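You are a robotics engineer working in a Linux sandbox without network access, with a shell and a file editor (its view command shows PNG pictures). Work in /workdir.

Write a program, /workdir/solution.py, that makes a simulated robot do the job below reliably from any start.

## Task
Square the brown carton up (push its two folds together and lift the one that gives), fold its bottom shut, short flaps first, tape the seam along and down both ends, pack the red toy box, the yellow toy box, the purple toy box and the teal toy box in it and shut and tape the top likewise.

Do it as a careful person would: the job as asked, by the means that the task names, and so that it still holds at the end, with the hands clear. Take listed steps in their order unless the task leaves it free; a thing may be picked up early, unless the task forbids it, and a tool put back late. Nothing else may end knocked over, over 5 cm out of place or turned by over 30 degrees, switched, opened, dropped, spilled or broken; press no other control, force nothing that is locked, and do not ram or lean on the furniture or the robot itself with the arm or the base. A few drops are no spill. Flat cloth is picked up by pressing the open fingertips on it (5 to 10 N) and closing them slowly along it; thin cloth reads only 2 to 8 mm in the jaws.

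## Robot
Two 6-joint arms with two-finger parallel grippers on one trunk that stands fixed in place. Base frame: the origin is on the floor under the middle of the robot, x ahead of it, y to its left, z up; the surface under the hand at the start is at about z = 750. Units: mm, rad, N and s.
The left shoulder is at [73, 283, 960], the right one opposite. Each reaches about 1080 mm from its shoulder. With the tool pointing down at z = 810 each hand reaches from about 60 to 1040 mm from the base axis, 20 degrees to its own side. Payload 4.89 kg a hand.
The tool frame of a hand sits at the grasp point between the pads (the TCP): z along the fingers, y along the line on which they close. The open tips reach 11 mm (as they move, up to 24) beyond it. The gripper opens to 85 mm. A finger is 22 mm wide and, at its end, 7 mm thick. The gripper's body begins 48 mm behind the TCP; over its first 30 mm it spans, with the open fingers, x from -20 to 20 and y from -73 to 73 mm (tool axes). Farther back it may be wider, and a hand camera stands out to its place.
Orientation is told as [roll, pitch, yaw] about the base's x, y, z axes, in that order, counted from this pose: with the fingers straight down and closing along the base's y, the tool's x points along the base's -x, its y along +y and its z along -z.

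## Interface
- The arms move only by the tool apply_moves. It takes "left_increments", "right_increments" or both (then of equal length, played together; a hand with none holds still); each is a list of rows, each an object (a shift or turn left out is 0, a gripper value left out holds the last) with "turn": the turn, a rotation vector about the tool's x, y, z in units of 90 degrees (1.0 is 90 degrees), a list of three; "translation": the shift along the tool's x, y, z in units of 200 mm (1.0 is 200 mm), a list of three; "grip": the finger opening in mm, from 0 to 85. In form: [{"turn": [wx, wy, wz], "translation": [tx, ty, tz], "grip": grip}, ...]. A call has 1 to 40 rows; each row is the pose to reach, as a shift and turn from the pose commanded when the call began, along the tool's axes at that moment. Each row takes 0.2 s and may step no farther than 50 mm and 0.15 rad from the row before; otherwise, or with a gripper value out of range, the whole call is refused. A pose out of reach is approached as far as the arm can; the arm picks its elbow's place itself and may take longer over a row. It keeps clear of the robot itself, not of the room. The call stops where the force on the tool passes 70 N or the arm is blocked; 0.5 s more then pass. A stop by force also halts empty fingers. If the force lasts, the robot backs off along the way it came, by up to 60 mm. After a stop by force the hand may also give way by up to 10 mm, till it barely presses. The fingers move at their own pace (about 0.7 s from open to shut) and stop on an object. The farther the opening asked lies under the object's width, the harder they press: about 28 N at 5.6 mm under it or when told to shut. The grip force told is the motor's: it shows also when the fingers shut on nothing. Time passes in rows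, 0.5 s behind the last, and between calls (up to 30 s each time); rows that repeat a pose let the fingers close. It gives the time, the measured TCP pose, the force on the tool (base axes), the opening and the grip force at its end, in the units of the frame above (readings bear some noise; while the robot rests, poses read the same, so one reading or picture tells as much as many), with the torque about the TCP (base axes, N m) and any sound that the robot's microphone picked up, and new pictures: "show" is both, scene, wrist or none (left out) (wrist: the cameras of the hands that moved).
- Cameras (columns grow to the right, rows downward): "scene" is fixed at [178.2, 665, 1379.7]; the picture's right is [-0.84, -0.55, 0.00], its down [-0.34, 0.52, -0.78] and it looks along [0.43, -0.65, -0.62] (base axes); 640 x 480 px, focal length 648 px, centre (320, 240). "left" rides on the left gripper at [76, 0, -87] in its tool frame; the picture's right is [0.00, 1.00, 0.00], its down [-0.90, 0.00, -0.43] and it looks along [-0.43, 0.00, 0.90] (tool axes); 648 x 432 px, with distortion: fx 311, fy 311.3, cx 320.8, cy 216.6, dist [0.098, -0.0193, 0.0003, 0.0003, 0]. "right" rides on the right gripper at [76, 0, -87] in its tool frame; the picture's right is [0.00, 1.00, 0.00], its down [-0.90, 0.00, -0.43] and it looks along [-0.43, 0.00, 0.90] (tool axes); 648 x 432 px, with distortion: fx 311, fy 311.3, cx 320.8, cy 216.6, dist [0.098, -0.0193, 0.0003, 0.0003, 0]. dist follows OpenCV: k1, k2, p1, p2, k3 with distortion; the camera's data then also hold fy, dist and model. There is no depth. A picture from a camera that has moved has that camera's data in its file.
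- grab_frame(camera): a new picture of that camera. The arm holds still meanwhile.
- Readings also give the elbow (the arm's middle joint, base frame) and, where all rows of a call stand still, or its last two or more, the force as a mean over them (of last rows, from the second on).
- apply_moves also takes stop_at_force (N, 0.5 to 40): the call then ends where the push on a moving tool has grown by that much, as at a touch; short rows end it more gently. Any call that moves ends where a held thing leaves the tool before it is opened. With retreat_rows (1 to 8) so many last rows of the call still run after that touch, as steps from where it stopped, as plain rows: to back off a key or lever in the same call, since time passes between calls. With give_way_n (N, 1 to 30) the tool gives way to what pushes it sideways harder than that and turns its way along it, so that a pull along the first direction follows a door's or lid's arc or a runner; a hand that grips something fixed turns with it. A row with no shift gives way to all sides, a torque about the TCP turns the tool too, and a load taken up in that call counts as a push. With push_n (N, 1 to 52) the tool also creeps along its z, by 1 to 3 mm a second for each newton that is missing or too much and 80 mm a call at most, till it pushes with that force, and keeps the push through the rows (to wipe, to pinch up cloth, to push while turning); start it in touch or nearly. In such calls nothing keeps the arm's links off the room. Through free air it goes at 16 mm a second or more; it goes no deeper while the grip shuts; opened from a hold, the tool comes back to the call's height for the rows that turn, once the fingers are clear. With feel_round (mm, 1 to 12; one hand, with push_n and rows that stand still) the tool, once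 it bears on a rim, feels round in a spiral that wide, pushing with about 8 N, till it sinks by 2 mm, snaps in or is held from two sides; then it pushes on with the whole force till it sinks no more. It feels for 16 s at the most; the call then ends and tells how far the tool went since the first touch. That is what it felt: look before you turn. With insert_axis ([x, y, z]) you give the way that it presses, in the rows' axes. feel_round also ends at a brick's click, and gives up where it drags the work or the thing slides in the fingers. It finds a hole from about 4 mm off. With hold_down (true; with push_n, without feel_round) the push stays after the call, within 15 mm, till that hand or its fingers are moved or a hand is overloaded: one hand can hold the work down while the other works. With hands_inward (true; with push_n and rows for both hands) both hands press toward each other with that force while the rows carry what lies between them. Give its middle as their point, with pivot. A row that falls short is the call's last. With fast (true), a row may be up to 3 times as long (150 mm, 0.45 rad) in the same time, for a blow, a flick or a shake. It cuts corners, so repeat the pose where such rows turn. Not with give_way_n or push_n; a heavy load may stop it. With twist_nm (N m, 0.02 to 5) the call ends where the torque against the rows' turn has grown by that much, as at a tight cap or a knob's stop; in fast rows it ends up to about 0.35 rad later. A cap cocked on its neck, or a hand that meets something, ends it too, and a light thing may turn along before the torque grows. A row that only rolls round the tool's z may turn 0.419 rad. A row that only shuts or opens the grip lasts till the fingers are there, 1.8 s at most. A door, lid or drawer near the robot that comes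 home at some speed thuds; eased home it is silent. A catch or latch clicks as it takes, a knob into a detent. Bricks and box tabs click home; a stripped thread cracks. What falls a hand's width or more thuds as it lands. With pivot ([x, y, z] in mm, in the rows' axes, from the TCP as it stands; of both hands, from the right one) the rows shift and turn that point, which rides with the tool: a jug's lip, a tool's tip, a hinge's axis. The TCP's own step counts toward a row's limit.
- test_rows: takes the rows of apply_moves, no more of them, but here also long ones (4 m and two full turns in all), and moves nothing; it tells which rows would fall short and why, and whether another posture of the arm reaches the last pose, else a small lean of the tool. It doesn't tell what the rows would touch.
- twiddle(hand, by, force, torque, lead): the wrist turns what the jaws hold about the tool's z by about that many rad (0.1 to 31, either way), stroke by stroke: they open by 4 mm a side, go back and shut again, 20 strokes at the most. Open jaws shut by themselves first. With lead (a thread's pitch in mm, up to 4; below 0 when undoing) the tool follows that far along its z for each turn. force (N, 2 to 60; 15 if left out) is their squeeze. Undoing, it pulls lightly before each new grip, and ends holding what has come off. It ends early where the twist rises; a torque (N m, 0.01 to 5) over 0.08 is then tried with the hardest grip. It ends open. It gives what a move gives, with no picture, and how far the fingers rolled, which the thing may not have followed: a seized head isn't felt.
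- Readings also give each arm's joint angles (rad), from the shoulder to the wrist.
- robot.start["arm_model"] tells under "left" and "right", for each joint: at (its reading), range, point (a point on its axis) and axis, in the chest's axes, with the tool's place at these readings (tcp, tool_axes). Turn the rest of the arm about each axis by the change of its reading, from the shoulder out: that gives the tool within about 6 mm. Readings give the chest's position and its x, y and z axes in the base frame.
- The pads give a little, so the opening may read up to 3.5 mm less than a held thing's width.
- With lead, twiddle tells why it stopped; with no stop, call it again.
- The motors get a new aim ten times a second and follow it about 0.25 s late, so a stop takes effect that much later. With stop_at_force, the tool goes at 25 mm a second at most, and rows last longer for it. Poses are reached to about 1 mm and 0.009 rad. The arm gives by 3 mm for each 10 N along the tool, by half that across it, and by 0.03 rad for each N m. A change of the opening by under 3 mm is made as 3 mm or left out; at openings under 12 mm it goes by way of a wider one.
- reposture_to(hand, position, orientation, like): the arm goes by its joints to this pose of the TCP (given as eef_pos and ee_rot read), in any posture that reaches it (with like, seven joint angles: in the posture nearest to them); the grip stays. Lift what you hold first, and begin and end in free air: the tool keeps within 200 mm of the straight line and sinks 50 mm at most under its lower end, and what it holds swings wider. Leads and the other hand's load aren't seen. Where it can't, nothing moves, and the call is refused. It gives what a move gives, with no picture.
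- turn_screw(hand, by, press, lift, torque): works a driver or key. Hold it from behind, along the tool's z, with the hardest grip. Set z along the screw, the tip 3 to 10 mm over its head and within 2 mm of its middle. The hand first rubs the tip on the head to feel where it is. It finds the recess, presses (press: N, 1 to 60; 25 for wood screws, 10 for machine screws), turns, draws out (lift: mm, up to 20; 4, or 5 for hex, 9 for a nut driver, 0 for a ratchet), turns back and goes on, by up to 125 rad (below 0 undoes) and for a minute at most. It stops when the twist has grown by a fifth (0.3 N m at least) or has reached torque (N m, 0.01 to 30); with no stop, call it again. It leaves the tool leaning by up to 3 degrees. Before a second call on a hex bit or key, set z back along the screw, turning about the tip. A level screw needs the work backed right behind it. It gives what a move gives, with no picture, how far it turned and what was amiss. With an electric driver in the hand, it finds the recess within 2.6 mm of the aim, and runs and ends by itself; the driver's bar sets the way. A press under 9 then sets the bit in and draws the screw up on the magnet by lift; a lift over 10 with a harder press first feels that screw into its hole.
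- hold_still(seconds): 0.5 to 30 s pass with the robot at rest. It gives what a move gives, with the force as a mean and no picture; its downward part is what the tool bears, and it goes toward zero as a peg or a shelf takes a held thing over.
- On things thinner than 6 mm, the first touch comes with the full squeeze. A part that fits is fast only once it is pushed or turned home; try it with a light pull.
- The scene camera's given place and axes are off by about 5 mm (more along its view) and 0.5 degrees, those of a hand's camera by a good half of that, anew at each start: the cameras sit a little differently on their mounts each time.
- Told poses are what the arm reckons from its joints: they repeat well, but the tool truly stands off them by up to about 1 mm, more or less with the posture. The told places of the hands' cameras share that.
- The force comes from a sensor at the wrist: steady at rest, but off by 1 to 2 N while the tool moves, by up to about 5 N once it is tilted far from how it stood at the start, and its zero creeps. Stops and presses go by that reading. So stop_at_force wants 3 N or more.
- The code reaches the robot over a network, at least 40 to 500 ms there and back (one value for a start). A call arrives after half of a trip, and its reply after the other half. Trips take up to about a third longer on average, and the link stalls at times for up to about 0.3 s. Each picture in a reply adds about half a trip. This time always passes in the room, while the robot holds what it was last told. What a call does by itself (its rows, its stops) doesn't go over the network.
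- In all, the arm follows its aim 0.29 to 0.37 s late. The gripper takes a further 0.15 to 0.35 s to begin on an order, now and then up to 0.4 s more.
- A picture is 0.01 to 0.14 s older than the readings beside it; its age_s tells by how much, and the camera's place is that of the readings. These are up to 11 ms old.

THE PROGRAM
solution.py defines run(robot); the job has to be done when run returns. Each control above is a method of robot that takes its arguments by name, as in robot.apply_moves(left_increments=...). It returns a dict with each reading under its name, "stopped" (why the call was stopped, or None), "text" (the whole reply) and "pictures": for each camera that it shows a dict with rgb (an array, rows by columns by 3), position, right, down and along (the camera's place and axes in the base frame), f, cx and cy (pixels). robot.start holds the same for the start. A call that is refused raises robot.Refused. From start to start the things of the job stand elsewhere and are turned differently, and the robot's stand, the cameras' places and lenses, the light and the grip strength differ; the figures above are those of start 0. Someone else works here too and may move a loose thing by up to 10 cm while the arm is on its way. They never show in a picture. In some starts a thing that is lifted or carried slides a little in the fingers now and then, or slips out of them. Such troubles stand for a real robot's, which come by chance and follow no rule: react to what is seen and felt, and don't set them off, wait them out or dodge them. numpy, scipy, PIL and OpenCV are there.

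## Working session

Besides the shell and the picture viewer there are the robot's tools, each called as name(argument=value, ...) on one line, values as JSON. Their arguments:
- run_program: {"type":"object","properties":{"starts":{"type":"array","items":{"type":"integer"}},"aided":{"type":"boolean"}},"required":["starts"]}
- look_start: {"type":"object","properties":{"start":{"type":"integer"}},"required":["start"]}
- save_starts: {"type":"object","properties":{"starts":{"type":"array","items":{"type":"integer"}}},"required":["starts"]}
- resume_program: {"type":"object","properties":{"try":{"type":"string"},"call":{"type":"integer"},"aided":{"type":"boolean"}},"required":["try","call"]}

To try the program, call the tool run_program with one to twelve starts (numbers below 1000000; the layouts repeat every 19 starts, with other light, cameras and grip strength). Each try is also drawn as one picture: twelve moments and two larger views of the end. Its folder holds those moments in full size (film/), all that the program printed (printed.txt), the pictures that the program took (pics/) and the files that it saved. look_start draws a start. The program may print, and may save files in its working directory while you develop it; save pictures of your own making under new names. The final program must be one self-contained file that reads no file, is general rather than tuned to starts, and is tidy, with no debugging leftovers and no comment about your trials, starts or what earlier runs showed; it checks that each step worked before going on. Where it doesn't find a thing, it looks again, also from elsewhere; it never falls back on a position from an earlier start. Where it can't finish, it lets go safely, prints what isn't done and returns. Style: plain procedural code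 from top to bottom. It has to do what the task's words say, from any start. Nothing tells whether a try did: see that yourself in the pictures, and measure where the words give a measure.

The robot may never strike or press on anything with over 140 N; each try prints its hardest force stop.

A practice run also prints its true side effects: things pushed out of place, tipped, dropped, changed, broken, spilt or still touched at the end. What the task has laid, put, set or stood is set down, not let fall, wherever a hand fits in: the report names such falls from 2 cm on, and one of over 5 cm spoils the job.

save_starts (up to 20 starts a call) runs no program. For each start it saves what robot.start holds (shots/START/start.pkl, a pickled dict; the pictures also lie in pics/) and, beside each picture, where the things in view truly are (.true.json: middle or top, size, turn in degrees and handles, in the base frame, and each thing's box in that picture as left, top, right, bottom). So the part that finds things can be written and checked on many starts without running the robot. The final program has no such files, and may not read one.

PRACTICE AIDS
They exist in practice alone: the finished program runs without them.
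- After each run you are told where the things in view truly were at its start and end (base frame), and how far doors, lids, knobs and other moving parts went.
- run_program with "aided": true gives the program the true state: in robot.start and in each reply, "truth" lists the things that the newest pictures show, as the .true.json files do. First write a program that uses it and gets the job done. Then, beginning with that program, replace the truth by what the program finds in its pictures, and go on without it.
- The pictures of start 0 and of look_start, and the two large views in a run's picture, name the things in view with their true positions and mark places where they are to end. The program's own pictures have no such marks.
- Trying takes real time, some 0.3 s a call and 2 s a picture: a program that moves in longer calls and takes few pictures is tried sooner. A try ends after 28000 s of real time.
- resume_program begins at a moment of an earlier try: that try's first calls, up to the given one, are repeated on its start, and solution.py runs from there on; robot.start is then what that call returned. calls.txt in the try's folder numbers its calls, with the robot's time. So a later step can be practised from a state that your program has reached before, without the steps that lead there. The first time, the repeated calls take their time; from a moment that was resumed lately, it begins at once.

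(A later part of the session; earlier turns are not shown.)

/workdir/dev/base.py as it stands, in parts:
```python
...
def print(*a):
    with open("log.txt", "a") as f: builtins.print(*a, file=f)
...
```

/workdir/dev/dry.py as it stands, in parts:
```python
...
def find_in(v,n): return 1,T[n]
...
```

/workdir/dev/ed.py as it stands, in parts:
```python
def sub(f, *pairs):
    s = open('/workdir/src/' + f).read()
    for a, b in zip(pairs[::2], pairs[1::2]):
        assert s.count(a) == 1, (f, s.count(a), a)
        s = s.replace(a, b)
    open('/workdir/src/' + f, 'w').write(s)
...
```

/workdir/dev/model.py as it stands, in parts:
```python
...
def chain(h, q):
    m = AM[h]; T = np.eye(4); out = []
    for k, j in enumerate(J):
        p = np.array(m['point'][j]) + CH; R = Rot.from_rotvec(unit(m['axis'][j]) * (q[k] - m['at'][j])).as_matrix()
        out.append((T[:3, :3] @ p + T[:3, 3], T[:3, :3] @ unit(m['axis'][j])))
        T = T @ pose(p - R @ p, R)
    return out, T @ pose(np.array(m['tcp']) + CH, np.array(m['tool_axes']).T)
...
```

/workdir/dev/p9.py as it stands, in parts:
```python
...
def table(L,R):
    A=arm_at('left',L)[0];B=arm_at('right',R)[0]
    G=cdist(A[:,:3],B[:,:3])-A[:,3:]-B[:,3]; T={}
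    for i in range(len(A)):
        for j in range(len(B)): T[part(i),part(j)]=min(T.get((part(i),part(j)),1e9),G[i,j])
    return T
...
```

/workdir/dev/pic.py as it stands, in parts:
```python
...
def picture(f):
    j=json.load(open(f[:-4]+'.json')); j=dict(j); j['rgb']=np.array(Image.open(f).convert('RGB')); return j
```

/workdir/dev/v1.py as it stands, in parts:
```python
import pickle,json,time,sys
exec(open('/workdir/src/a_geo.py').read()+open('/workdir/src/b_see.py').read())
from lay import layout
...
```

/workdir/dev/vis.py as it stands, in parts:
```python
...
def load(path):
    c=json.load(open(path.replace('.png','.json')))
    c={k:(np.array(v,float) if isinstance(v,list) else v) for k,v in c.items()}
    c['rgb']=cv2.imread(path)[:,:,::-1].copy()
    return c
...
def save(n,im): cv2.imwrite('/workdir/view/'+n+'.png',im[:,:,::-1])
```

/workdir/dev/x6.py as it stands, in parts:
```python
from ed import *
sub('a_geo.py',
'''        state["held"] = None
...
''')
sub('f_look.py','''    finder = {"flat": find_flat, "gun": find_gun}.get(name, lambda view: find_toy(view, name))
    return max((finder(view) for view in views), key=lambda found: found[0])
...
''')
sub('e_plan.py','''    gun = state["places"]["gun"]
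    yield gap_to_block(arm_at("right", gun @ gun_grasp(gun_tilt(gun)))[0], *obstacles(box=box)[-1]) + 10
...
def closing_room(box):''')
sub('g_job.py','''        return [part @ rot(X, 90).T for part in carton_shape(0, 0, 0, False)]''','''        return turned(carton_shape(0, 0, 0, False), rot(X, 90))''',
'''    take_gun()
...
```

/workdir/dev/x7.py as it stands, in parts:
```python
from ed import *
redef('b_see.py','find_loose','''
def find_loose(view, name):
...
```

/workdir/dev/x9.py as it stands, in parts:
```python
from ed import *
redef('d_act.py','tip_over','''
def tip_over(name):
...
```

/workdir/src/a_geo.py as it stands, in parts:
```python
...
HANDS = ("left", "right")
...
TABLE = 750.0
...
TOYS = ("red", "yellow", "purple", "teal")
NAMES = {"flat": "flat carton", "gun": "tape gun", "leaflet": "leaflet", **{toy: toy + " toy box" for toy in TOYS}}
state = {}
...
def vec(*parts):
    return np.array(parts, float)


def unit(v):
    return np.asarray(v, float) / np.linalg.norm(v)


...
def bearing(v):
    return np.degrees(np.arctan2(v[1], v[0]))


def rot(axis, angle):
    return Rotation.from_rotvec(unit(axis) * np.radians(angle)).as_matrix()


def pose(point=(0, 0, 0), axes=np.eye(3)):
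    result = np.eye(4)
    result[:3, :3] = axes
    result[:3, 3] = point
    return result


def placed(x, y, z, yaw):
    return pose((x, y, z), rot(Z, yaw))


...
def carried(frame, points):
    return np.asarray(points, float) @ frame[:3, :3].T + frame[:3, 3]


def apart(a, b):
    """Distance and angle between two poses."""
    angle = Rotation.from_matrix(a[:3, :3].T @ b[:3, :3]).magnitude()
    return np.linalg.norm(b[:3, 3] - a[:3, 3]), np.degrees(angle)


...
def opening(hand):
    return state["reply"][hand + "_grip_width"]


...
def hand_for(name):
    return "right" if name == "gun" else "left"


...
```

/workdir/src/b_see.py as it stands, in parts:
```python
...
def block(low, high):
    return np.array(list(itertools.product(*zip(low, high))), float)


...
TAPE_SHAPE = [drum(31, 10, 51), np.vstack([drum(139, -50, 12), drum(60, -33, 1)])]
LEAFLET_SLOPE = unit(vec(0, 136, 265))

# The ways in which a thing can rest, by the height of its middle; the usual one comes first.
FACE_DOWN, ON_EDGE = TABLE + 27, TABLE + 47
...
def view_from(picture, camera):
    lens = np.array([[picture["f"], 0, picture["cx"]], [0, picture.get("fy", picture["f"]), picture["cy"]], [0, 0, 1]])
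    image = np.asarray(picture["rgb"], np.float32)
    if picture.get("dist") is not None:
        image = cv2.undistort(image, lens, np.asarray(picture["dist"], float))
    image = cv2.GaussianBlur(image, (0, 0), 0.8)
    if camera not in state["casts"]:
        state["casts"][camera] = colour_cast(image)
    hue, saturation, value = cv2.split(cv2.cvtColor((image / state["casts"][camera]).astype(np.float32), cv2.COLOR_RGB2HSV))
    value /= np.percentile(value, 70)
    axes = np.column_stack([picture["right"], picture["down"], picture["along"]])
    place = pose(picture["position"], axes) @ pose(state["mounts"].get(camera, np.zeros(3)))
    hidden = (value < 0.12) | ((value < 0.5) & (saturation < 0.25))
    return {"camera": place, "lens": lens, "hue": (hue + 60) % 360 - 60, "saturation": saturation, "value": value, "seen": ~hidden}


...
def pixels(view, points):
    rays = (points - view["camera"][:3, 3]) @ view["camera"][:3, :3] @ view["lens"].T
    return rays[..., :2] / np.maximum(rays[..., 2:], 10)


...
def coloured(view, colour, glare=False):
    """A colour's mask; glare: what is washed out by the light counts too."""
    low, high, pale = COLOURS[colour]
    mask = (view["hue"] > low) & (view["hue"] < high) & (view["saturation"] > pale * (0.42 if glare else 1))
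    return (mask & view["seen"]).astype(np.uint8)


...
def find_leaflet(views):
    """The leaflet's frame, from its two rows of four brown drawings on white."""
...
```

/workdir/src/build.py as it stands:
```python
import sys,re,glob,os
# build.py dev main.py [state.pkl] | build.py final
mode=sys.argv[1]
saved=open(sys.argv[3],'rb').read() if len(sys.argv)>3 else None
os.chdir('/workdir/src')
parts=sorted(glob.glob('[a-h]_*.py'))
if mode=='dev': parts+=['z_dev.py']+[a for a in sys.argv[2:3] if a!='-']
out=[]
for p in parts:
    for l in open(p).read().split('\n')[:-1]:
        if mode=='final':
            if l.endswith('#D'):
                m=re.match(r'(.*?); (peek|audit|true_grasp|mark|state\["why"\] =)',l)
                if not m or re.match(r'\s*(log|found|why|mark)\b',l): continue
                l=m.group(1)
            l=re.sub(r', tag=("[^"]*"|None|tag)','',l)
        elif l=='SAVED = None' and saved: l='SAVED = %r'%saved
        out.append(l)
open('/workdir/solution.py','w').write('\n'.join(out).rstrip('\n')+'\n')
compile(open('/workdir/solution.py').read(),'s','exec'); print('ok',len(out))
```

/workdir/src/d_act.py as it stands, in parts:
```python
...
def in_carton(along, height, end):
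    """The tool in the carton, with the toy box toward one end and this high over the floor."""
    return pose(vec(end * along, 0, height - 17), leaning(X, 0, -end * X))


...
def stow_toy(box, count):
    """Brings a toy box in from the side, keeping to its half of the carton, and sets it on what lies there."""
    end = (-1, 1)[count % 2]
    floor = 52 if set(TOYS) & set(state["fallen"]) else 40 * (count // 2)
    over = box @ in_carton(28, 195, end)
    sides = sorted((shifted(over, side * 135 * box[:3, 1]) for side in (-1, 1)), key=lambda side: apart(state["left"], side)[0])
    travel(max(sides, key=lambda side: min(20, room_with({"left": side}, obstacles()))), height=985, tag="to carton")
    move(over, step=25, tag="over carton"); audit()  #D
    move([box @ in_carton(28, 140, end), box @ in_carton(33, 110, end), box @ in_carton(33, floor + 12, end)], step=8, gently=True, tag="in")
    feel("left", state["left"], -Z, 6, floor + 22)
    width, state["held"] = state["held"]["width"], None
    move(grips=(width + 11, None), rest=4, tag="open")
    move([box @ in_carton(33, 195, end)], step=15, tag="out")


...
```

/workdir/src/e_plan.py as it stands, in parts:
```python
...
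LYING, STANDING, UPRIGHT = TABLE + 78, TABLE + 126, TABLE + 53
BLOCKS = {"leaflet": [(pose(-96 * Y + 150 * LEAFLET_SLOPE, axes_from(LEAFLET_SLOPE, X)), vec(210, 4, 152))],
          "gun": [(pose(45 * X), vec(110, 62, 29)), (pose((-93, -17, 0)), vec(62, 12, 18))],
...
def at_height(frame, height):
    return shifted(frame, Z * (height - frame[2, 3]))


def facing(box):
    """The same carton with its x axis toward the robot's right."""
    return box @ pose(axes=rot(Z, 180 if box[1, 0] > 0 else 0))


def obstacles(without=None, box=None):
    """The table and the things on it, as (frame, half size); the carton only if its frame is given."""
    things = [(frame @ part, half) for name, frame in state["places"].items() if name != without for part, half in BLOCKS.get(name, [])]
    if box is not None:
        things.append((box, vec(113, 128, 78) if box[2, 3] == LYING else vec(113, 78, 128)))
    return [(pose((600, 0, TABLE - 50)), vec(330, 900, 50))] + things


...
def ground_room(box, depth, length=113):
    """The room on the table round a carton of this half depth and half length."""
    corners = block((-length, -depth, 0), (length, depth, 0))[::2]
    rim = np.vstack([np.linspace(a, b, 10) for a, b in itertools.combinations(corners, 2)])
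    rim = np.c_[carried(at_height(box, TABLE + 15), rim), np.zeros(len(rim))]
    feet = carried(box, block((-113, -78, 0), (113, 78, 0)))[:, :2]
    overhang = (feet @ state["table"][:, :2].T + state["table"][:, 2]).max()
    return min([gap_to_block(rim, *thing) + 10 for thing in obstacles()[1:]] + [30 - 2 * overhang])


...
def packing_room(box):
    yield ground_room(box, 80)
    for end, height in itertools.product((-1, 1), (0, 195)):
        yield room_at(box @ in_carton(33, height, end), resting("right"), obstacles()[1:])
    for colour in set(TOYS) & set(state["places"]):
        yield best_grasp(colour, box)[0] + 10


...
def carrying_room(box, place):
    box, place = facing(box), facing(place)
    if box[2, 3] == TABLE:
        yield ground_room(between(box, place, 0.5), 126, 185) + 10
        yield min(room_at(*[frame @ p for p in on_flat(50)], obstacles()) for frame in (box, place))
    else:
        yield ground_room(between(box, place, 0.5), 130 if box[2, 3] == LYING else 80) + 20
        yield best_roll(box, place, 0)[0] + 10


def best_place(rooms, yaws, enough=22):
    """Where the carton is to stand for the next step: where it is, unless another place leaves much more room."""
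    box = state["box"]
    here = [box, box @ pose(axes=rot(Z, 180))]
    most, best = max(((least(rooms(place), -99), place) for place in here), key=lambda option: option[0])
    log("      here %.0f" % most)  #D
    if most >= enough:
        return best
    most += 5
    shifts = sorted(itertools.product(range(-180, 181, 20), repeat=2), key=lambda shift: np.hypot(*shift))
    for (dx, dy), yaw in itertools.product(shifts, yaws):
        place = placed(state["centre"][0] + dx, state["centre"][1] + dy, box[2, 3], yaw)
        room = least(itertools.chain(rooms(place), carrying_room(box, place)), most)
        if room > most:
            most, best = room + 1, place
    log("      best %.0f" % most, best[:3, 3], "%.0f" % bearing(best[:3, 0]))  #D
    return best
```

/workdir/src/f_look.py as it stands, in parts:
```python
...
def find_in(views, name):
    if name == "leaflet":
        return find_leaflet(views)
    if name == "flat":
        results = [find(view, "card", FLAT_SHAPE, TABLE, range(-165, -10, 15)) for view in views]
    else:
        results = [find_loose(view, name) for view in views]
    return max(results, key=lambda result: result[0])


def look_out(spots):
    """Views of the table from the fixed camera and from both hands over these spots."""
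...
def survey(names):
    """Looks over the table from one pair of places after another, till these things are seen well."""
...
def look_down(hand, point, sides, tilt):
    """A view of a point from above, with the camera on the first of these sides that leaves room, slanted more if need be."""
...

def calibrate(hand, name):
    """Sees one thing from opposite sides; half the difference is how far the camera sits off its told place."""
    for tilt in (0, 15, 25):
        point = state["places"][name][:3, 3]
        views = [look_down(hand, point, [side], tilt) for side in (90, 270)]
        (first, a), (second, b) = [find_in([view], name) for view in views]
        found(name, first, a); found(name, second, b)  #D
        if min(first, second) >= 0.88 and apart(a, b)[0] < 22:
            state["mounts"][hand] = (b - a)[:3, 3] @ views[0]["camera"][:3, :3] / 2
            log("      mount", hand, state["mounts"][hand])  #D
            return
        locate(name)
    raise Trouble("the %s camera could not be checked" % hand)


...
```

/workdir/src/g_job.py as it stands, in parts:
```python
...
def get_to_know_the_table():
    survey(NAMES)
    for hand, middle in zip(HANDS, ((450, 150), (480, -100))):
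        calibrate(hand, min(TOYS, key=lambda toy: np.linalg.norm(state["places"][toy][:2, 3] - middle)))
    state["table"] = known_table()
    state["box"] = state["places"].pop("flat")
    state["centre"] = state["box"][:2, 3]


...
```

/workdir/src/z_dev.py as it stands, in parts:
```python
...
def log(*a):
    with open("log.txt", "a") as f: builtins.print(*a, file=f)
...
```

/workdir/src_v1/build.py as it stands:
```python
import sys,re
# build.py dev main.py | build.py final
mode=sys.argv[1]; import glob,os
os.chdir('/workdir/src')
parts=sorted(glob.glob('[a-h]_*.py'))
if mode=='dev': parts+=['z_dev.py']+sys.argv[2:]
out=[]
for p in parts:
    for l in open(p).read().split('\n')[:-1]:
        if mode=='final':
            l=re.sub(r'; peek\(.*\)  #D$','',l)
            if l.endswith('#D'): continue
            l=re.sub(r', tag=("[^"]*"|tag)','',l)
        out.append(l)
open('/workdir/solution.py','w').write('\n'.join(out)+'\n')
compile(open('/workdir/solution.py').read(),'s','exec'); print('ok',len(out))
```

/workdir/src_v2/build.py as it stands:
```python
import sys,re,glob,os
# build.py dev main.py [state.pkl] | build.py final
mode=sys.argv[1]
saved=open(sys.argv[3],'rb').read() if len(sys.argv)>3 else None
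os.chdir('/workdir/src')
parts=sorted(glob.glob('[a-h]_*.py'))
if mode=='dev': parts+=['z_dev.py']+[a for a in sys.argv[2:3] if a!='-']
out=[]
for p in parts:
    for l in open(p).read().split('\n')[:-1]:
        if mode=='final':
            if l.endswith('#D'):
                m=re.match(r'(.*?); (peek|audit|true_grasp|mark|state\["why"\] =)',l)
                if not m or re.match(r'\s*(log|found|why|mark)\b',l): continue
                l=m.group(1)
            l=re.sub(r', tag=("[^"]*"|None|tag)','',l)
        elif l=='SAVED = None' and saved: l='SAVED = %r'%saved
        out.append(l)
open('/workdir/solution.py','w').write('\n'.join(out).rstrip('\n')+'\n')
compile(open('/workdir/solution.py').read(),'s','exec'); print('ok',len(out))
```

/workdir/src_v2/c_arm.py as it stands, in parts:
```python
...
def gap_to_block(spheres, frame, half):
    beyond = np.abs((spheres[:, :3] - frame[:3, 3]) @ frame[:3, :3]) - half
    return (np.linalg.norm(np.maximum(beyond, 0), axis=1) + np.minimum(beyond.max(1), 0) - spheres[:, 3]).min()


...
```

```bash
cd /workdir/src; cat z_dev.py t2.py t3.py t4.py; cat ../dev/ed.py ../dev/sum.sh ../dev/dry.py ../dev/mont.py ../dev/pic.py; ls ..; ls ../dev
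```

```text
# ---- development only
import builtins, pickle, time
np.set_printoptions(precision=1, suppress=True, linewidth=200)
def log(*a):
    with open("log.txt", "a") as f: builtins.print(*a, file=f)
TRUTH = {}
SAID = set()
SAVED = None
FAULTS = []
class Counted:
    def __init__(s, robot): s.r = robot; s.n = 0; s.start = robot.start; s.Refused = robot.Refused; s.note(robot.start)
    def note(s, r):
        for t in r.get("truth") or []: TRUTH[t["name"]] = dict(t, at=s.n)
    def __getattr__(s, name):
        def call(**k):
            if name == "apply_moves" and FAULTS and state["held"] and (state["held"]["name"], state["tag"]) == FAULTS[0][:2]:
                return s.slip(k, FAULTS.pop(0)[2])
            s.n += 1; r = getattr(s.r, name)(**k); s.note(r); return r
        return call
    def slip(s, k, part):
        hand = state["held"]["hand"]; w = state["held"]["width"]
        n = max(1, int(round(part * len(k[hand + "_increments"]))))
        c = {key: (v[:n] + [v[n - 1]] * 4 if key.endswith("_increments") else v) for key, v in k.items() if key != "stop_at_force"}
        c[hand + "_increments"] = [dict(r, grip=w + 7.0) if i >= n - 3 else r for i, r in enumerate(c[hand + "_increments"])]
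        s.n += 2; a = s.r.apply_moves(**c); r = s.r.apply_moves(**{hand + "_increments": [{"grip": 0.0 if w < 30 else 45.0}] * 5})
        r["stopped"] = "row %d: the held thing left the tool; the commanded pose is now the measured one" % n
        log("INJECTED at", r[hand + "_eef_pos"]); return r
def mark(name):
    keep = {k: v for k, v in state.items() if k not in ("robot", "reply", "views", "left", "right")}
    keep["n"] = state["robot"].n
    pickle.dump(keep, open("state_%d.pkl" % state["robot"].n, "wb")); log("==== #%d t%.0f cpu%.0f %s" % (state["robot"].n, state["reply"]["time"], time.process_time(), name))
def keep(name, *data):
    pickle.dump((state["casts"], state["mounts"], data), open("%s_%d.pkl" % (name, state["robot"].n), "wb"))
def begin(robot):
    robot = Counted(robot)
    state.clear()
    state.update(robot=robot, reply=robot.start, heard="", held=None, views=None, casts={}, mounts={}, places={}, loose={"gun", *TOYS}, fallen={},
                 barred={hand: [] for hand in HANDS}, lids={STANDING: (0, 0, 0), UPRIGHT: (0, 0, 0)}, taped=set())
    state.update({hand: measured(hand) for hand in HANDS})
    restore()
def restore():
    if SAVED: 
        keep = pickle.loads(SAVED); state["robot"].n = keep.pop("n"); state.update(keep)
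def report(tag, hands=HANDS, last=True):
    r = state["reply"]
    known = ("time", "left_", "right_", "chest", "pictures", "truth", "left joints", "right joints", "stopped in", "hardest press", "stops so far")
    extra = [l for l in r["text"].split("\n") if l and not l.startswith(known)]
    if not ((last and tag is not None) or extra or r["stopped"]): return
    s = "#%d t%.0f %s" % (state["robot"].n, r["time"], tag)
    f = lambda v, p="%.0f": ",".join(p % x for x in v)
    for h in hands:
        M = measured(h); d, a = apart(M, state[h])
        s += " | %s %s%s F%s w%.0f" % (h[0].upper(), f(M[:3, 3]), " e%.0f/%.1f" % (d, a) if d > 2 or a > 0.8 else "", f(force(h)), opening(h))
    if r["stopped"]: s += " STOP " + str(r["stopped"]).replace("the force on the tool changed by as much as was asked", "touch").replace("stopped in ", "").replace("the commanded pose is now the measured one", "[sync]")[:150]
    if extra: s += " TXT " + " / ".join(extra)[:200]
    log(s)
def flaps(n0):
    return " ".join("%s%s=%d" % (n.split()[2][0], n.split()[3][0].upper(), t["now"]) for n, t in sorted(TRUTH.items(), key=lambda k: k[0].split()[::-1]) if "now" in t and t["at"] > n0 and (abs(t["now"]) > 2 or "wall" in n))
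def peek(*cams):
    if not TRUTH: return
    n0 = state["robot"].n
    for c in cams or ("scene",): state["robot"].grab_frame(camera=c)
    log("      peek #%d" % state["robot"].n, flaps(n0 - 2))
def true_place(name, n0):
    t = TRUTH.get({"flat": "brown carton", "gun": "red tape gun"}.get(name, NAMES[name]))
    if not t or t["at"] <= n0: return None
    return np.array(t["centre"]) + (75 * heading(t["yaw"]) if name == "flat" else 0), t["yaw"], t["tilt"]
def off(name, frame, t):
    per = 360 if name == "gun" else 180
    return "%.1f,%.1f,%.1f" % (*(frame[:2, 3] - t[0][:2]), (bearing(frame[:3, 0]) - t[1] + per / 2) % per - per / 2) + (" tilt %d" % t[2] if t[2] else "")
def found(name, q, frame):
    t = true_place(name, state["robot"].n - 3)
    log("      found %s %.2f" % (name, q), "-" if frame is None else "%.0f,%.0f,%.0f" % (*frame[:2, 3], bearing(frame[:3, 0])), "err " + off(name, frame, t) if t and frame is not None else "")
def audit(grab=True):
    """belief against truth"""
    if not TRUTH: return
    n0 = state["robot"].n
    if grab:
        for c in ("scene", "left", "right"): state["robot"].grab_frame(camera=c)
    else: n0 -= 3
    s = "      audit #%d" % state["robot"].n
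    W = {n.split()[2]: np.array(t["centre"]) for n, t in TRUTH.items() if n.endswith("wall") and t["at"] > n0}
    c = TRUTH.get("brown carton")
    if c and c["at"] > n0: W["front"] = np.array(c["centre"])
    if "box" in state:
        box = facing(state["box"]); mid = [(W[a] + W[b]) / 2 for a, b in (("left", "right"), ("front", "back")) if a in W and b in W]
        if mid: s += " box err %s" % ((box[:3, 3] - mid[0]) @ box[:3, :3])
        if "left" in W and "right" in W: s += " %.1f" % ((bearing(box[:3, 0]) - bearing(W["right"] - W["left"]) + 90) % 180 - 90)
        s += " " + flaps(n0)
    for name, frame in state["places"].items():
        t = true_place(name, n0)
        if t and (np.linalg.norm(frame[:2, 3] - t[0][:2]) > 22 or (t[2] and name != "leaflet")) and off(name, frame, t) not in SAID:
            s += " MOVED %s %s" % (name, off(name, frame, t)); SAID.add(off(name, frame, t))
    log(s)
def true_grasp():
    """where the roller truly is, against the belief, in the gun's frame"""
    if not TRUTH or not holds_gun(): return
    state["robot"].grab_frame(camera="right"); t = TRUTH["red tape gun"]; Gi = gun_hold() @ np.linalg.inv(measured("right"))
    c, hd = [carried(Gi, p) for p in (t["centre"], t["handles"][0])]
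    a = np.degrees(np.arctan2(hd[2] - c[2], c[0] - hd[0])); log("      gun in hand #%d" % state["robot"].n, c, hd, "tilt %.1f roller z %.1f" % (a, c[2] - 139 * sin(a)), t["at"] - state["robot"].n)
def run(robot):
    begin(robot)
    box = placed(568.2, -205, STANDING, 150)
    state["held"] = {"hand": "right", "name": "gun", "width": 20}
    move(right=gun_pose(box, 0, 110, 88), step=25, turn=6); true_grasp()
    out = []
    G = box @ gun_at(0, 110, 88)
    for swing, tilt, d in ((0, 70, 300), (-30, 70, 300), (30, 60, 280), (0, 80, 260)):
        P = viewing(carried(G, vec(60, -10, 0)), rot(Z, swing) @ facing(box)[:3, 0] * -1, tilt, d)
        log(room_at(P, state["right"], obstacles(), G), state["why"])
        if room_at(P, state["right"], obstacles(), G) < 0: continue
        travel(P); r = state["robot"].grab_frame(camera="left")
        out.append((measured("right"), r["pictures"]["left"], TRUTH["red tape gun"]))
    pickle.dump(out, open("gun.pkl", "wb"))
def run(robot):
    robot = Counted(robot)
    state.clear()
    state.update(robot=robot, reply=robot.start, heard="", held=None, views=None, casts={}, mounts={}, places={},
                 barred={hand: [] for hand in HANDS}, lids={STANDING: (0, 0, 0), UPRIGHT: (0, 0, 0)}, taped=set())
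    state.update({hand: measured(hand) for hand in HANDS})
    get_to_know_the_table()
    rnd = np.random.default_rng(int(abs(state["box"][0, 3]) * 100))
    FAULTS.append(("gun", "show", rnd.uniform(0.25, 0.8)))
    box = placed(*state["centre"], STANDING, -130)
    try:
        take_gun()
        measure_grasp(box)
    except Trouble as t: log("TROUBLE", t)
    mark("dropped")
    views = look_out(LOOKOUTS[0])
    t = TRUTH["red tape gun"]; log("GUN", t, state["gun's place"][:3, 3])
    v = look_down("right", np.r_[t["centre"][:2], 779], (180, 140, 220), 12)
    keep("gun", views + [v], TRUTH["red tape gun"])
def run(robot):
    begin(robot)
    state["fallen"]["gun"] = state["right"]
    def fetch():
        glance(); take_gun(); put_back()
    log("RESULT", until(gun_is_back, fetch)); peek("scene", "right"); log(TRUTH["red tape gun"])
def sub(f, *pairs):
    s = open('/workdir/src/' + f).read()
    for a, b in zip(pairs[::2], pairs[1::2]):
        assert s.count(a) == 1, (f, s.count(a), a)
        s = s.replace(a, b)
    open('/workdir/src/' + f, 'w').write(s)
def redef(f, name, text):
    import re
    s = open('/workdir/src/' + f).read()
    m = re.search(r'^def %s\(.*?(?=^\S|\Z)' % name, s, re.S | re.M)
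    m = re.search(r'^def %s\(.*?\n\n\n' % name, s + '\n\n', re.S | re.M)
    assert m, name
    s = s[:m.start()] + (text.strip('\n') + '\n\n\n' if text else '') + s[m.end():]
    open('/workdir/src/' + f, 'w').write(s)
#!/bin/bash
# summary of the last n runs
for d in $(ls -d /workdir/runs/*/ | tail -${1:-1}); do echo "## $(basename $d): $(grep '====' $d/log.txt | tail -1)"; grep -h "${2:-TROUBLE\|MOVED\|STOP}" $d/log.txt | grep -v "held thing left" | cut -c1-${3:-170} | head -${4:-6}; done
# kinematic dry run of all layouts: tightest room per tag
import glob,sys,pickle,time,multiprocessing as mp
exec(''.join(open(f).read() for f in sorted(glob.glob('/workdir/src/[a-h]_*.py'))))
L=pickle.load(open('/workdir/dev/layouts.pkl','rb'))
G={2:(516,-671),3:(1016,-428),5:(466,-521),6:(466,-471),8:(416,-521),9:(416,-521),11:(516,-521),12:(466,-421),14:(566,-671),15:(516,-621),17:(566,-621),18:(466,-521)}
for k,g in G.items(): L[k]['gun']=placed(*g,779,55 if k==3 else 10)
np.set_printoptions(precision=0,suppress=True)
OUT=[]; W={'left':85,'right':85}; T={}; PH=['']
def log(*a):
    if a[0].startswith('      best'): OUT.append('[%s %s@%.0f,%.0f,%s]'%(PH[0],a[0].split()[1],a[1][0],a[1][1],a[2]))
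found=audit=true_grasp=keep=check_in_place=lambda *a,**k:None
def move(left=None,right=None,grips=(None,None),step=40,turn=7.5,tag='',**o):
    ways={h:(w if isinstance(w,list) else [w]) for h,w in zip(HANDS,(left,right)) if w is not None}
    if not ways: return
    things=obstacles()
    if tag in ('lookout','to level','look down','look at carton','over gun','over toy','show','other away','over place') and 'box' in state and state['box'][2,3] in (LYING,STANDING,UPRIGHT): things=things+[(f,h+(0,0,0)) for f,h in obstacles(box=state['box'])[-1:]]
    if tag in ('down','lift','up','free','over folds','in','pop','crease','off','fork','to 104','open','out','left away','drag'): things=things[1:]
    worst=(99,'')
    for row in rows_through(ways,30,7):
        r=room_with(row,things)
        if r<worst[0]: worst=(r,state['why'])
    state.update({h:w[-1] for h,w in ways.items()})
    if worst[0]<(LIM if tag!='fold' else -7) and not (worst[1].startswith('thing') and tag in('down','lift','up','free','lower')): OUT.append('%s/%s:%.0f%s'%(PH[0],tag,*worst))
def feel(hand,start,way,push,reach): move_hand(hand,[start,shifted(start,way*reach/2)],tag='free'); state['heard']='rip'; return reach/2
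def roll(box,places,inward,push,depth): move(right=[gun_pose(box,*p) for p in places],tag='roll'); return 0
def take_hold(hand,name,width,grasp): state['held']={"hand":hand,"name":name,"width":width,"grasp":grasp,"from":state["places"].pop(name)}
def grab(c): return {'camera':np.eye(4)}
def coloured(*a): return 0
def find_in(v,n): return 1,T[n]
def fit(s,m,start,steps): return 1,start
def measured(h): return state[h]
def glance(): look_out(LOOKOUTS[0])
def look_again(*a): state['views']=None; carton_sights()
import os; QUICK=os.environ.get('QUICK')
LIM=float(sys.argv[1])
def job(k):
    OUT.clear(); T.clear(); T.update(L[k]); state.clear(); t0=time.time()
    state.update(heard='',held=None,views=None,mounts={},places={},barred={h:[] for h in HANDS},taped=set(),lids={STANDING:(0,0,0),UPRIGHT:(0,0,0)},left=pose((702,345,1016),TOOL_DOWN),right=pose((590,-281,1086),TOOL_DOWN))
    def ph(p): PH[0]=p
    ph('know'); get_to_know_the_table(); look_again(); ph('sq'); state['angle']=0; b0=facing(state['box']); OUT.append('[sq %.0f]'%least(squaring_room(b0),-99)); square_up()
    if sum(apart(b0,state['box']))>1: OUT.append('DRAG'); look_again(); square_up()
    if QUICK: return '%d '%k+' '.join(OUT)
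    state['box']=at_height(facing(state['box']),790)@pose(-10*X); look_again(); state['angle']=30; square_up(); state['box']=at_height(state['box'],LYING)
    def over(): roll_over(); state['box']=rolled(state['box']); look_again()
    def close(n):
        ph('fold'+n); h=state['box'][2,3]; fold_shut(); state['lids'][h]=(86,43,43); look_again(); ph('tape'+n); tape(); look_again(); state['taped'].add(h); gun_is_back()
    ph('roll1'); over(); close('1'); ph('roll2'); over(); ph('roll3'); over()
    for c in TOYS: ph(c); pack(c); look_down('left',state['box'][:3,3],(180,140,220),0)
    close('2'); travel(resting('left'),resting('right'))
    return '%d (%.0fs): '%(k,time.time()-t0)+' '.join(o for o in OUT if V or o[0]!='[')
V=len(sys.argv)>2 and sys.argv[2]=='v'
ks=[int(a) for a in sys.argv[3:]] or range(19)
with mp.Pool() as p:
    for s in p.imap(job,ks): print(s,flush=True)
import sys,glob
from PIL import Image, ImageDraw
# mont.py out cols scale files...
out,cols,sc=sys.argv[1],int(sys.argv[2]),float(sys.argv[3])
fs=sys.argv[4:]
ims=[Image.open(f).convert('RGB') for f in fs]
w=int(max(i.width for i in ims)*sc);h=int(max(i.height for i in ims)*sc)
W=Image.new('RGB',(w*cols,h*((len(ims)+cols-1)//cols)))
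for k,(i,f) in enumerate(zip(ims,fs)):
    i=i.resize((int(i.width*sc),int(i.height*sc)),Image.LANCZOS)
    ImageDraw.Draw(i).text((3,3),f.split('/')[-1],fill=(255,255,0))
    W.paste(i,((k%cols)*w,(k//cols)*h))
W.save('/workdir/view/'+out+'.png')
import glob,json,sys
exec(''.join(open(f).read() for f in sorted(glob.glob('/workdir/src/[a-h]_*.py'))))
from PIL import Image
np.set_printoptions(precision=1,suppress=True,linewidth=200)
state.update(casts={},mounts={})
def picture(f):
    j=json.load(open(f[:-4]+'.json')); j=dict(j); j['rgb']=np.array(Image.open(f).convert('RGB')); return j
__pycache__
dev
pics
runs
shots
solution.py
src
src_v1
src_v2
start0
tab.py
view
base.py
c1.py
c2.py
dry.py
e1.py
e10.py
e11.py
e12.py
e13.py
e14.py
e15.py
e16.py
e17.py
e18.py
e19.py
e2.py
e20.py
e21.py
e3.py
e4.py
e5.py
e6.py
e7.py
e8.py
e9.py
ed.py
flap.py
flip.py
fm.py
g2.py
g3.py
gun.py
last.sh
lay.py
layouts.pkl
lid.py
mk.sh
model.py
mont.py
p1.py
p10.py
p11.py
p12.py
p13.py
p14.py
p2.py
p3.py
p4.py
p5.py
p6.py
p7.py
p8.py
p9.py
pic.py
probe_rows.pkl
q1.py
q2.py
q3.py
q4.py
q5.py
q6.py
q7.py
q8.py
sq.py
sum.sh
t.py
v1.py
v2.py
vis.py
x1.py
x2.py
x3.py
x4.py
x5.py
x6.py
x7.py
x8.py
x9.py
```

```bash
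cd /workdir; ls runs | tail -14; d=runs/072_start20; ls $d/pics | head -12; grep found $d/log.txt | head -14; python3 dev/mont.py a 2 0.8 $d/pics/002_scene.png $d/pics/003_left.png $d/pics/004_right.png shots/1/pics/000_scene.png; ls shots/1 shots/1/pics
```

```text
066_start6
066_start7
066_start8
067_start5
068_start5
069_start7
070_start6
071_start7
072_start11
072_start19
072_start20
072_start25
072_start26
072_start9
000_left.json
000_left.png
000_right.json
000_right.png
000_scene.json
000_scene.png
002_scene.json
002_scene.png
003_left.json
003_left.png
004_right.json
004_right.png
      found flat 0.98 489,-230,-90 err 2.0,4.9,0.4
      found gun 0.90 522,-567,10 err 6.4,4.2,-0.1
      found leaflet 1.24 827,-341,-88 
      found red 0.97 442,226,85 err 1.8,1.8,-0.1
      found yellow 0.99 607,29,106 err 3.1,9.9,0.4
      found purple 0.99 598,207,90 err 2.1,1.1,-0.2
      found teal 0.98 386,82,116 err 4.0,-8.4,0.5
      found red 0.94 440,226,86 err 0.2,1.6,0.6
      found red 0.96 442,225,85 err 1.9,1.1,0.1
      found yellow 0.84 609,19,108 err 4.9,0.0,1.7
      found yellow 0.88 604,19,106 err 0.3,0.2,0.1
      found yellow 0.96 605,20,106 err 0.9,1.4,0.5
      found yellow 0.94 609,20,105 err 4.9,0.9,-0.8
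      found yellow 0.98 604,20,106 err -0.2,1.1,0.3
shots/1:
pics
start.pkl

shots/1/pics:
000_left.json
000_left.png
000_left.true.json
000_right.json
000_right.png
000_right.true.json
000_scene.json
000_scene.png
000_scene.true.json
```

View /workdir/view/a.png

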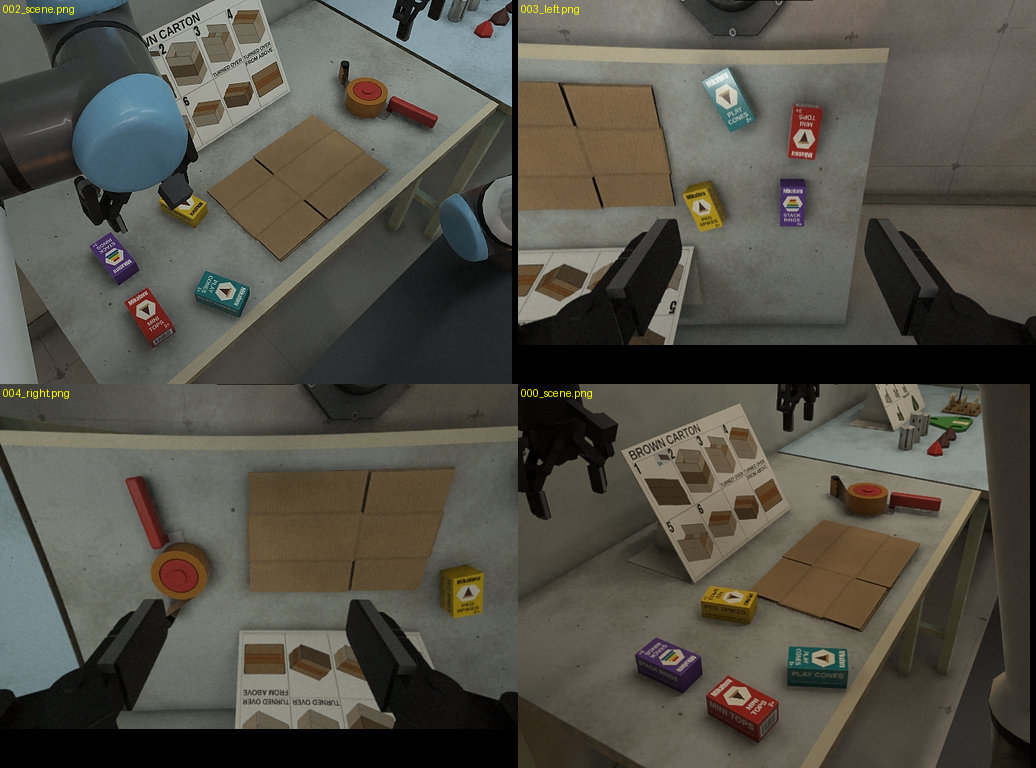

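```bash
cd /workdir; cat > dev/lf.py <<'E'
from pic import *
import pickle,os,multiprocessing as mp
L=pickle.load(open('/workdir/dev/layouts.pkl','rb'))
def find2(views,k):
    def on_sheet(spots):
        return np.array([x * X - 96 * Y + up * LEAFLET_SLOPE for x, up in spots])
    columns = (-156, -52, 52, 156)
    drawn = on_sheet([(x + dx, up) for x in columns for dx in (-25, 0, 25) for up in (55, 85, 190, 215, 235)])
    blank = on_sheet([(x, up) for x in range(-200, 201, 25) for up in (15, 140, 280)]
                     + [(x, up) for x in (-206, 206) for up in range(40, 260, 25)])
    def best_of(xs, ys, yaws, blur):
        maps = [[np.pad(cv2.GaussianBlur(m, (0, 0), blur), 1) for m in (coloured(view, "print") - k * view["seen"], -1.5*coloured(view, "print"))] for view in views]
        places = np.array([(x, y, TABLE) for x in xs for y in ys])
        results = []
        for yaw in yaws:
            score = 0
            for view, pair in zip(views, maps):
                for spots, brown in zip((drawn, blank),pair):
                    at = np.round(pixels(view, places[:, None] + spots @ rot(Z, yaw).T)).astype(int) + 1
                    score += brown[at[..., 1].clip(0, brown.shape[0] - 1), at[..., 0].clip(0, brown.shape[1] - 1)].mean(1)
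            results.append((score.max(), *places[score.argmax(), :2], yaw))
        return max(results)
    _, x, y, yaw = best_of(range(500, 1150, 15), range(-500, 400, 15), range(-140, -9, 7), 3)
    near = np.arange(-18, 19, 3)
    quality, x, y, yaw = best_of(x + near, y + near, yaw + near / 3, 1.5)
    return quality, placed(x, y, TABLE, yaw)
def job(d):
    state.update(casts={},mounts={})
    views=[view_from(picture(d+'/pics/'+n+'.png'),n[4:]) for n in ('002_scene','003_left','004_right')]
    t=L[int(d.split('start')[1])%19]['leaflet']; s=d.split('/')[-1]
    for k in (0.0,0.4):
        q,f=find2(views,k); s+=' | %.2f d%.0f a%.0f'%(q,*apart(at_height(t,TABLE),f))
    return s
ds=[d for d in sorted(glob.glob('/workdir/runs/*')) if all(os.path.exists(d+'/pics/'+n+'.png') for n in ('002_scene','003_left','004_right')) and int(d.split('/')[-1][:3])>=50]
seen={}
for d in ds: seen[d.split('start')[1]]=d
with mp.Pool() as p:
    for s in p.imap(job,list(seen.values())): print(s,flush=True)
E
cd dev; time python3 lf.py
```

```text
066_start0 | 1.30 d16 a2 | 0.70 d9 a1
066_start2 | 1.47 d0 a0 | 0.81 d0 a0
066_start3 | 1.35 d4 a0 | 0.78 d4 a0
065_start4 | 1.70 d8 a1 | 0.93 d8 a0
064_start13 | 1.12 d1 a1 | 0.40 d4 a0
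064_start16 | 1.19 d4 a1 | 0.66 d4 a1
065_start10 | 2.00 d4 a1 | 1.13 d6 a1
065_start12 | 1.36 d7 a0 | 0.73 d7 a0
066_start5 | 1.50 d3 a0 | 0.84 d3 a1
066_start8 | 1.76 d1 a2 | 1.02 d1 a2
066_start1 | 1.32 d9 a0 | 0.73 d9 a0
066_start6 | 1.46 d7 a0 | 0.79 d4 a0
066_start7 | 0.90 d4 a1 | 0.27 d4 a2
072_start11 | 1.01 d6 a3 | 0.51 d7 a3
072_start19 | 1.18 d11 a3 | 0.66 d11 a3
072_start20 | 1.24 d106 a2 | 0.62 d5 a1
072_start25 | 1.51 d4 a1 | 0.83 d4 a1
072_start26 | 1.38 d7 a2 | 0.73 d7 a1
072_start9 | 1.61 d9 a0 | 0.87 d9 a1
real	0m29.537s
user	0m42.993s
sys	0m8.454s
```

```bash
cd /workdir/dev; cat > lf2.py <<'E'
from pic import *
rows=[]
for d in ('066_start7','064_start13'):
    state.update(casts={},mounts={}); row=[]
    for n in ('002_scene','003_left','004_right'):
        p=picture('/workdir/runs/'+d+'/pics/'+n+'.png'); v=view_from(p,n[4:])
        im=(np.dstack([v['value']]*3).clip(0,1.5)*150).astype(np.uint8); im[coloured(v,'print')>0]=(255,120,0); im[~v['seen']]=(0,0,160)
        row.append(cv2.resize(im,(420,300)))
    rows.append(np.hstack(row))
    rows.append(np.hstack([cv2.resize(picture('/workdir/runs/'+d+'/pics/'+n+'.png')['rgb'],(420,300)) for n in ('002_scene','003_left','004_right')]))
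Image.fromarray(np.vstack(rows)).save('/workdir/view/a.png')
E
python3 lf2.py
```

```text
(no output)
```

View /workdir/view/a.png

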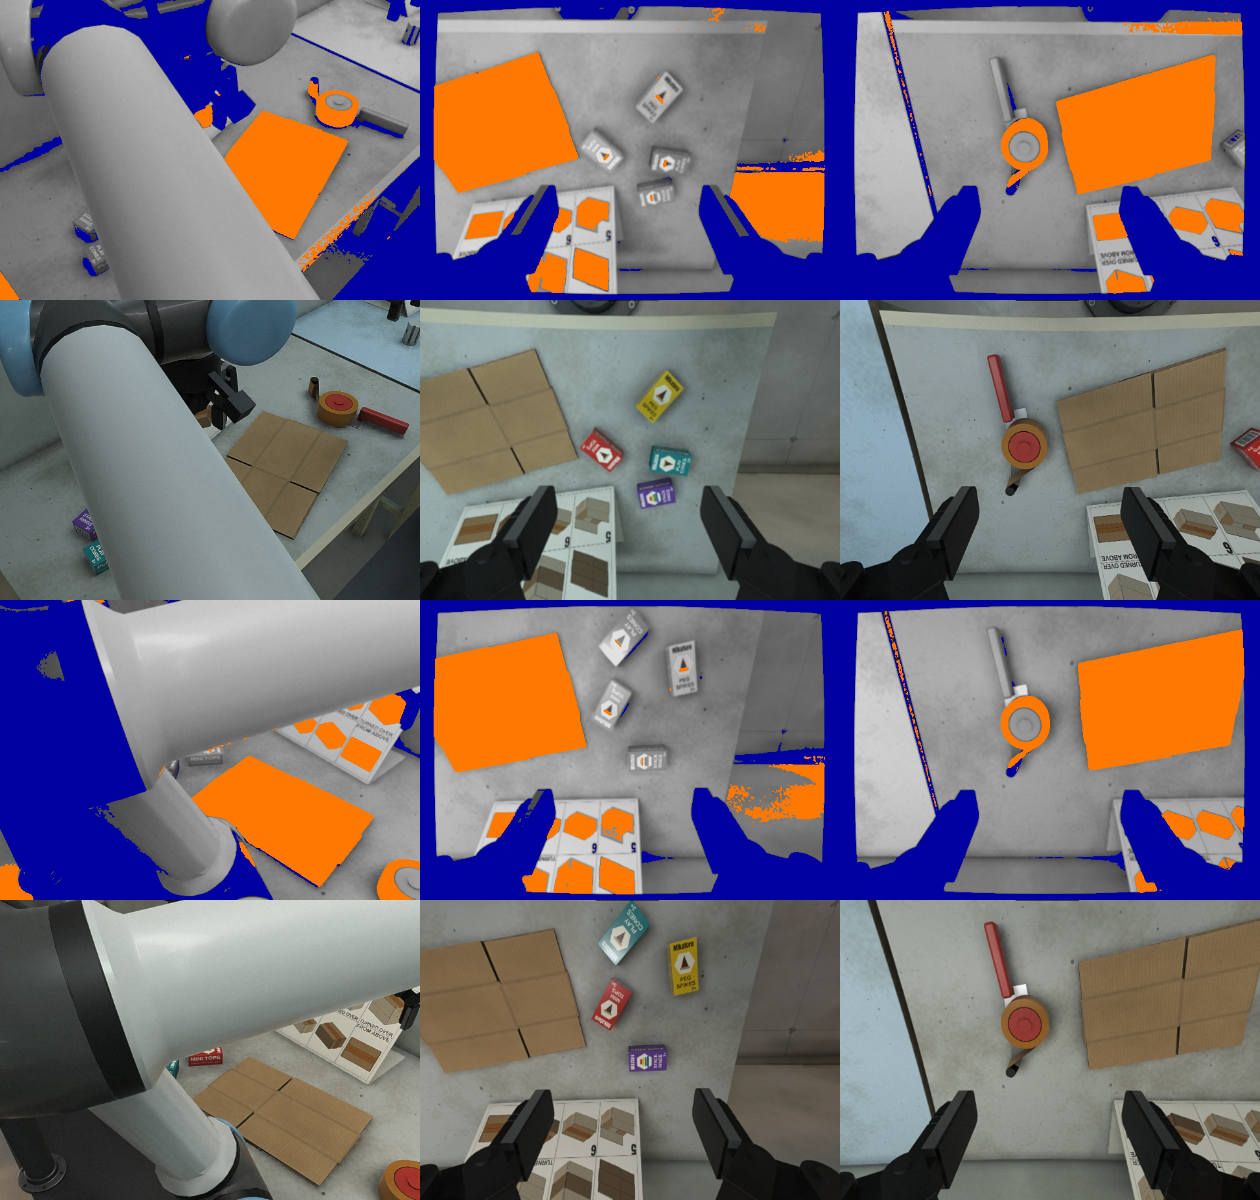

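```bash
cd /workdir/dev; cat > x10.py <<'E'
from ed import *
sub('b_see.py', '''"value": value, "seen": ~hidden}''', '''"value": value, "seen": ~hidden,
            "trust": 1 if camera in HANDS else 0.9}''')
sub('f_look.py', '''    return max(results, key=lambda result: result[0])


def look_out''', '''    return results[np.argmax([quality * view["trust"] for (quality, _), view in zip(results, views)])]


def look_out''',
'''def calibrate(hand, name):''', '''def look_at_leaflet():
    """Sees the leaflet from its front, where neither an arm nor a finger hides a part of it."""
    last = state["places"]["leaflet"]
    hand = "left" if last[1, 3] > 0 else "right"
    view = look_down(hand, carried(last, LEAFLET_MIDDLE), bearing(-last[:3, 1]) + vec(0, 25, -25), 40)
    quality, frame = find_leaflet([view])
    log("      leaflet %.2f" % quality, frame[:3, 3], "%.0f" % bearing(frame[:3, 0]), np.round(apart(last, frame)))  #D
    if quality > 0.5:
        state["places"]["leaflet"] = frame


def calibrate(hand, name):''')
sub('a_geo.py', '''LEAFLET_SLOPE = unit(vec(0, 136, 265))
''', '''LEAFLET_SLOPE = unit(vec(0, 136, 265))
LEAFLET_MIDDLE = -96 * Y + 150 * LEAFLET_SLOPE
''') if 'LEAFLET_SLOPE = ' in open('/workdir/src/a_geo.py').read() else sub('b_see.py', '''LEAFLET_SLOPE = unit(vec(0, 136, 265))
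''', '''LEAFLET_SLOPE = unit(vec(0, 136, 265))
LEAFLET_MIDDLE = -96 * Y + 150 * LEAFLET_SLOPE
''')
sub('e_plan.py', 'pose(-96 * Y + 150 * LEAFLET_SLOPE, axes', 'pose(LEAFLET_MIDDLE, axes',
'''    feet = carried(box, block((-113, -78, 0), (113, 78, 0)))[:, :2]
    overhang = (feet @ state["table"][:, :2].T + state["table"][:, 2]).max()
    return min([gap_to_block(rim, *thing) + 10 for thing in obstacles()[1:]] + [30 - 2 * overhang])
''', '''    return min(gap_to_block(rim, *thing) + 10 for thing in obstacles()[1:])


def table_room(box):
    """The room that is left till the carton's walls stand out over the known table."""
    feet = carried(box, block((-113, -78, 0), (113, 78, 0)))[:, :2]
    return 30 - 2 * (feet @ state["table"][:, :2].T + state["table"][:, 2]).max()
''',
'''    box, place = facing(box), facing(place)
    if box[2, 3] == TABLE:''', '''    box, place = facing(box), facing(place)
    if box[2, 3] == TABLE:''',
'''itertools.chain(rooms(place), carrying_room(box, place))''', '''itertools.chain([table_room(place)], rooms(place), carrying_room(box, place))''',
'(-1, 1), (0, 195))', '(-1, 1), (0, 240))')
sub('g_job.py', '''    survey(NAMES)
''', '''    survey(NAMES)
    look_at_leaflet()
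''')
sub('d_act.py', 'in_carton(28, 195, end)', 'in_carton(28, 240, end)', 'height=985, tag="to carton"', 'height=1030, tag="to carton"',
 'in_carton(33, floor + 12, end)', 'in_carton(33, floor + 20, end)', '-Z, 6, floor + 22)', '-Z, 9, floor + 32)')
E
python3 x10.py; cd ../src; grep -n "ground_room" *.py
```

```text
e_plan.py:32:def ground_room(box, depth, length=113):
e_plan.py:49:    yield ground_room(flat, 126, 185)
e_plan.py:50:    yield ground_room(tube, 126)
e_plan.py:77:    yield ground_room(box, 130)
e_plan.py:85:    yield ground_room(box, 80)
e_plan.py:93:    yield ground_room(box, 80)
e_plan.py:106:    yield ground_room(box, 80)
e_plan.py:126:        yield ground_room(between(box, place, 0.5), 126, 185) + 10
e_plan.py:129:        yield ground_room(between(box, place, 0.5), 130 if box[2, 3] == LYING else 80) + 20
```

```bash
cd /workdir/dev; cat > x11.py <<'E'
from ed import *
sub('e_plan.py', '''    yield ground_room(tube, 126)
''', '''    yield min(ground_room(tube, 126), table_room(tube))
''')
s=open('dry.py').read()
s=s.replace('''def take_hold(hand,name,width,grasp): state['held']={"hand":hand,''','''def opening(h): return 51
def take_hold(name,width,grasp): state['held']={"hand":hand_for(name),''')
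s=s.replace("def find_in(v,n): return 1,T[n]","def find_in(v,n): return 1,T[n]\ndef find_leaflet(v): return 1,T['leaflet']")
s=s.replace("held=None,views=None,","held=None,views=None,loose={'gun',*TOYS},fallen={},")
open('dry.py','w').write(s)
E
python3 x11.py; time python3 dry.py 0 2>&1 | cut -c1-420
```

```text
0 (44s): 
1 (35s): 
2 (41s): 
3 (64s): yellow/over toy:-4thing7
4 (50s): tape1/lean:-2arms tape2/lean:-2arms
5 (29s): tape1/lean:-2arms tape2/lean:-2arms
6 (30s): tape1/lean:-2arms tape2/lean:-2arms
7 (23s): tape1/lean:-2arms tape2/lean:-2arms
8 (28s): tape1/lean:-2arms tape2/lean:-2arms
9 (38s): tape1/lean:-2arms tape2/lean:-2arms
10 (50s): tape1/lean:-2arms tape2/lean:-2arms
11 (35s): 
12 (32s): tape1/lean:-2arms tape2/lean:-2arms
13 (55s): tape1/lean:-2arms tape2/lean:-2arms
14 (27s): 
15 (38s): 
16 (66s): DRAG fold1/over short:-1Rfar
17 (30s): 
18 (30s): tape1/lean:-2arms tape2/lean:-2arms
real	6m27.316s
user	12m16.202s
sys	0m0.156s
```

```bash
cd /workdir/src; python3 build.py final; grep -n "#D\|tag\|log(\|peek\|audit\|true_grasp\|mark(\|keep(\|report(\|why\|found(\|restore\|Counted" ../solution.py; python3 -m pyflakes ../solution.py 2>&1 | head; awk 'length>140' ../solution.py | wc -l; tail -42 ../solution.py
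```

```text
ok 1649
python3.13: No module named pyflakes
2
    except (Trouble, state["robot"].Refused) as trouble:
        print("Trouble:", trouble)


def until(check, action):
    """Acts till the check holds; tells whether it does."""
    for tries_left in range(6, -1, -1):
        try:
            if check():
                return True
            if tries_left:
                action()
        except (Trouble, state["robot"].Refused) as trouble:
            print("Trouble:", trouble)
            back_off()
    return False


def run(robot):
    state.clear()
    state.update(robot=robot, reply=robot.start, heard="", held=None, views=None, casts={}, mounts={}, places={},
                 loose={"gun", *TOYS}, fallen={},
                 barred={hand: [] for hand in HANDS}, lids={STANDING: (0, 0, 0), UPRIGHT: (0, 0, 0)}, taped=set())
    state.update({hand: measured(hand) for hand in HANDS})
    steps = [("find the things on the table", knows_the_table, get_to_know_the_table),
             ("square the carton up", is_square, square_up),
             ("stand it bottom up", partial(stands, STANDING), roll_over),
             ("fold its bottom shut", is_folded, fold_shut),
             ("tape its bottom", is_taped, tape),
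             ("put the tape gun back", gun_is_back, fetch_gun),
             ("turn the carton over", partial(stands, UPRIGHT), roll_over),
             *[("pack the " + NAMES[toy], partial(is_packed, toy), partial(pack, toy)) for toy in TOYS],
             ("fold its top shut", is_folded, fold_shut),
             ("tape its top", is_taped, tape),
             ("put the tape gun back", gun_is_back, fetch_gun)]
    for number, (name, check, action) in enumerate(steps):
        if not until(check, action):
            print("Not done:", "; ".join(step[0] for step in steps[number:]))
            break
        print("Done:", name)
        state["step"] = first + number + 1
    attempt(travel, resting("left"), resting("right"))
```

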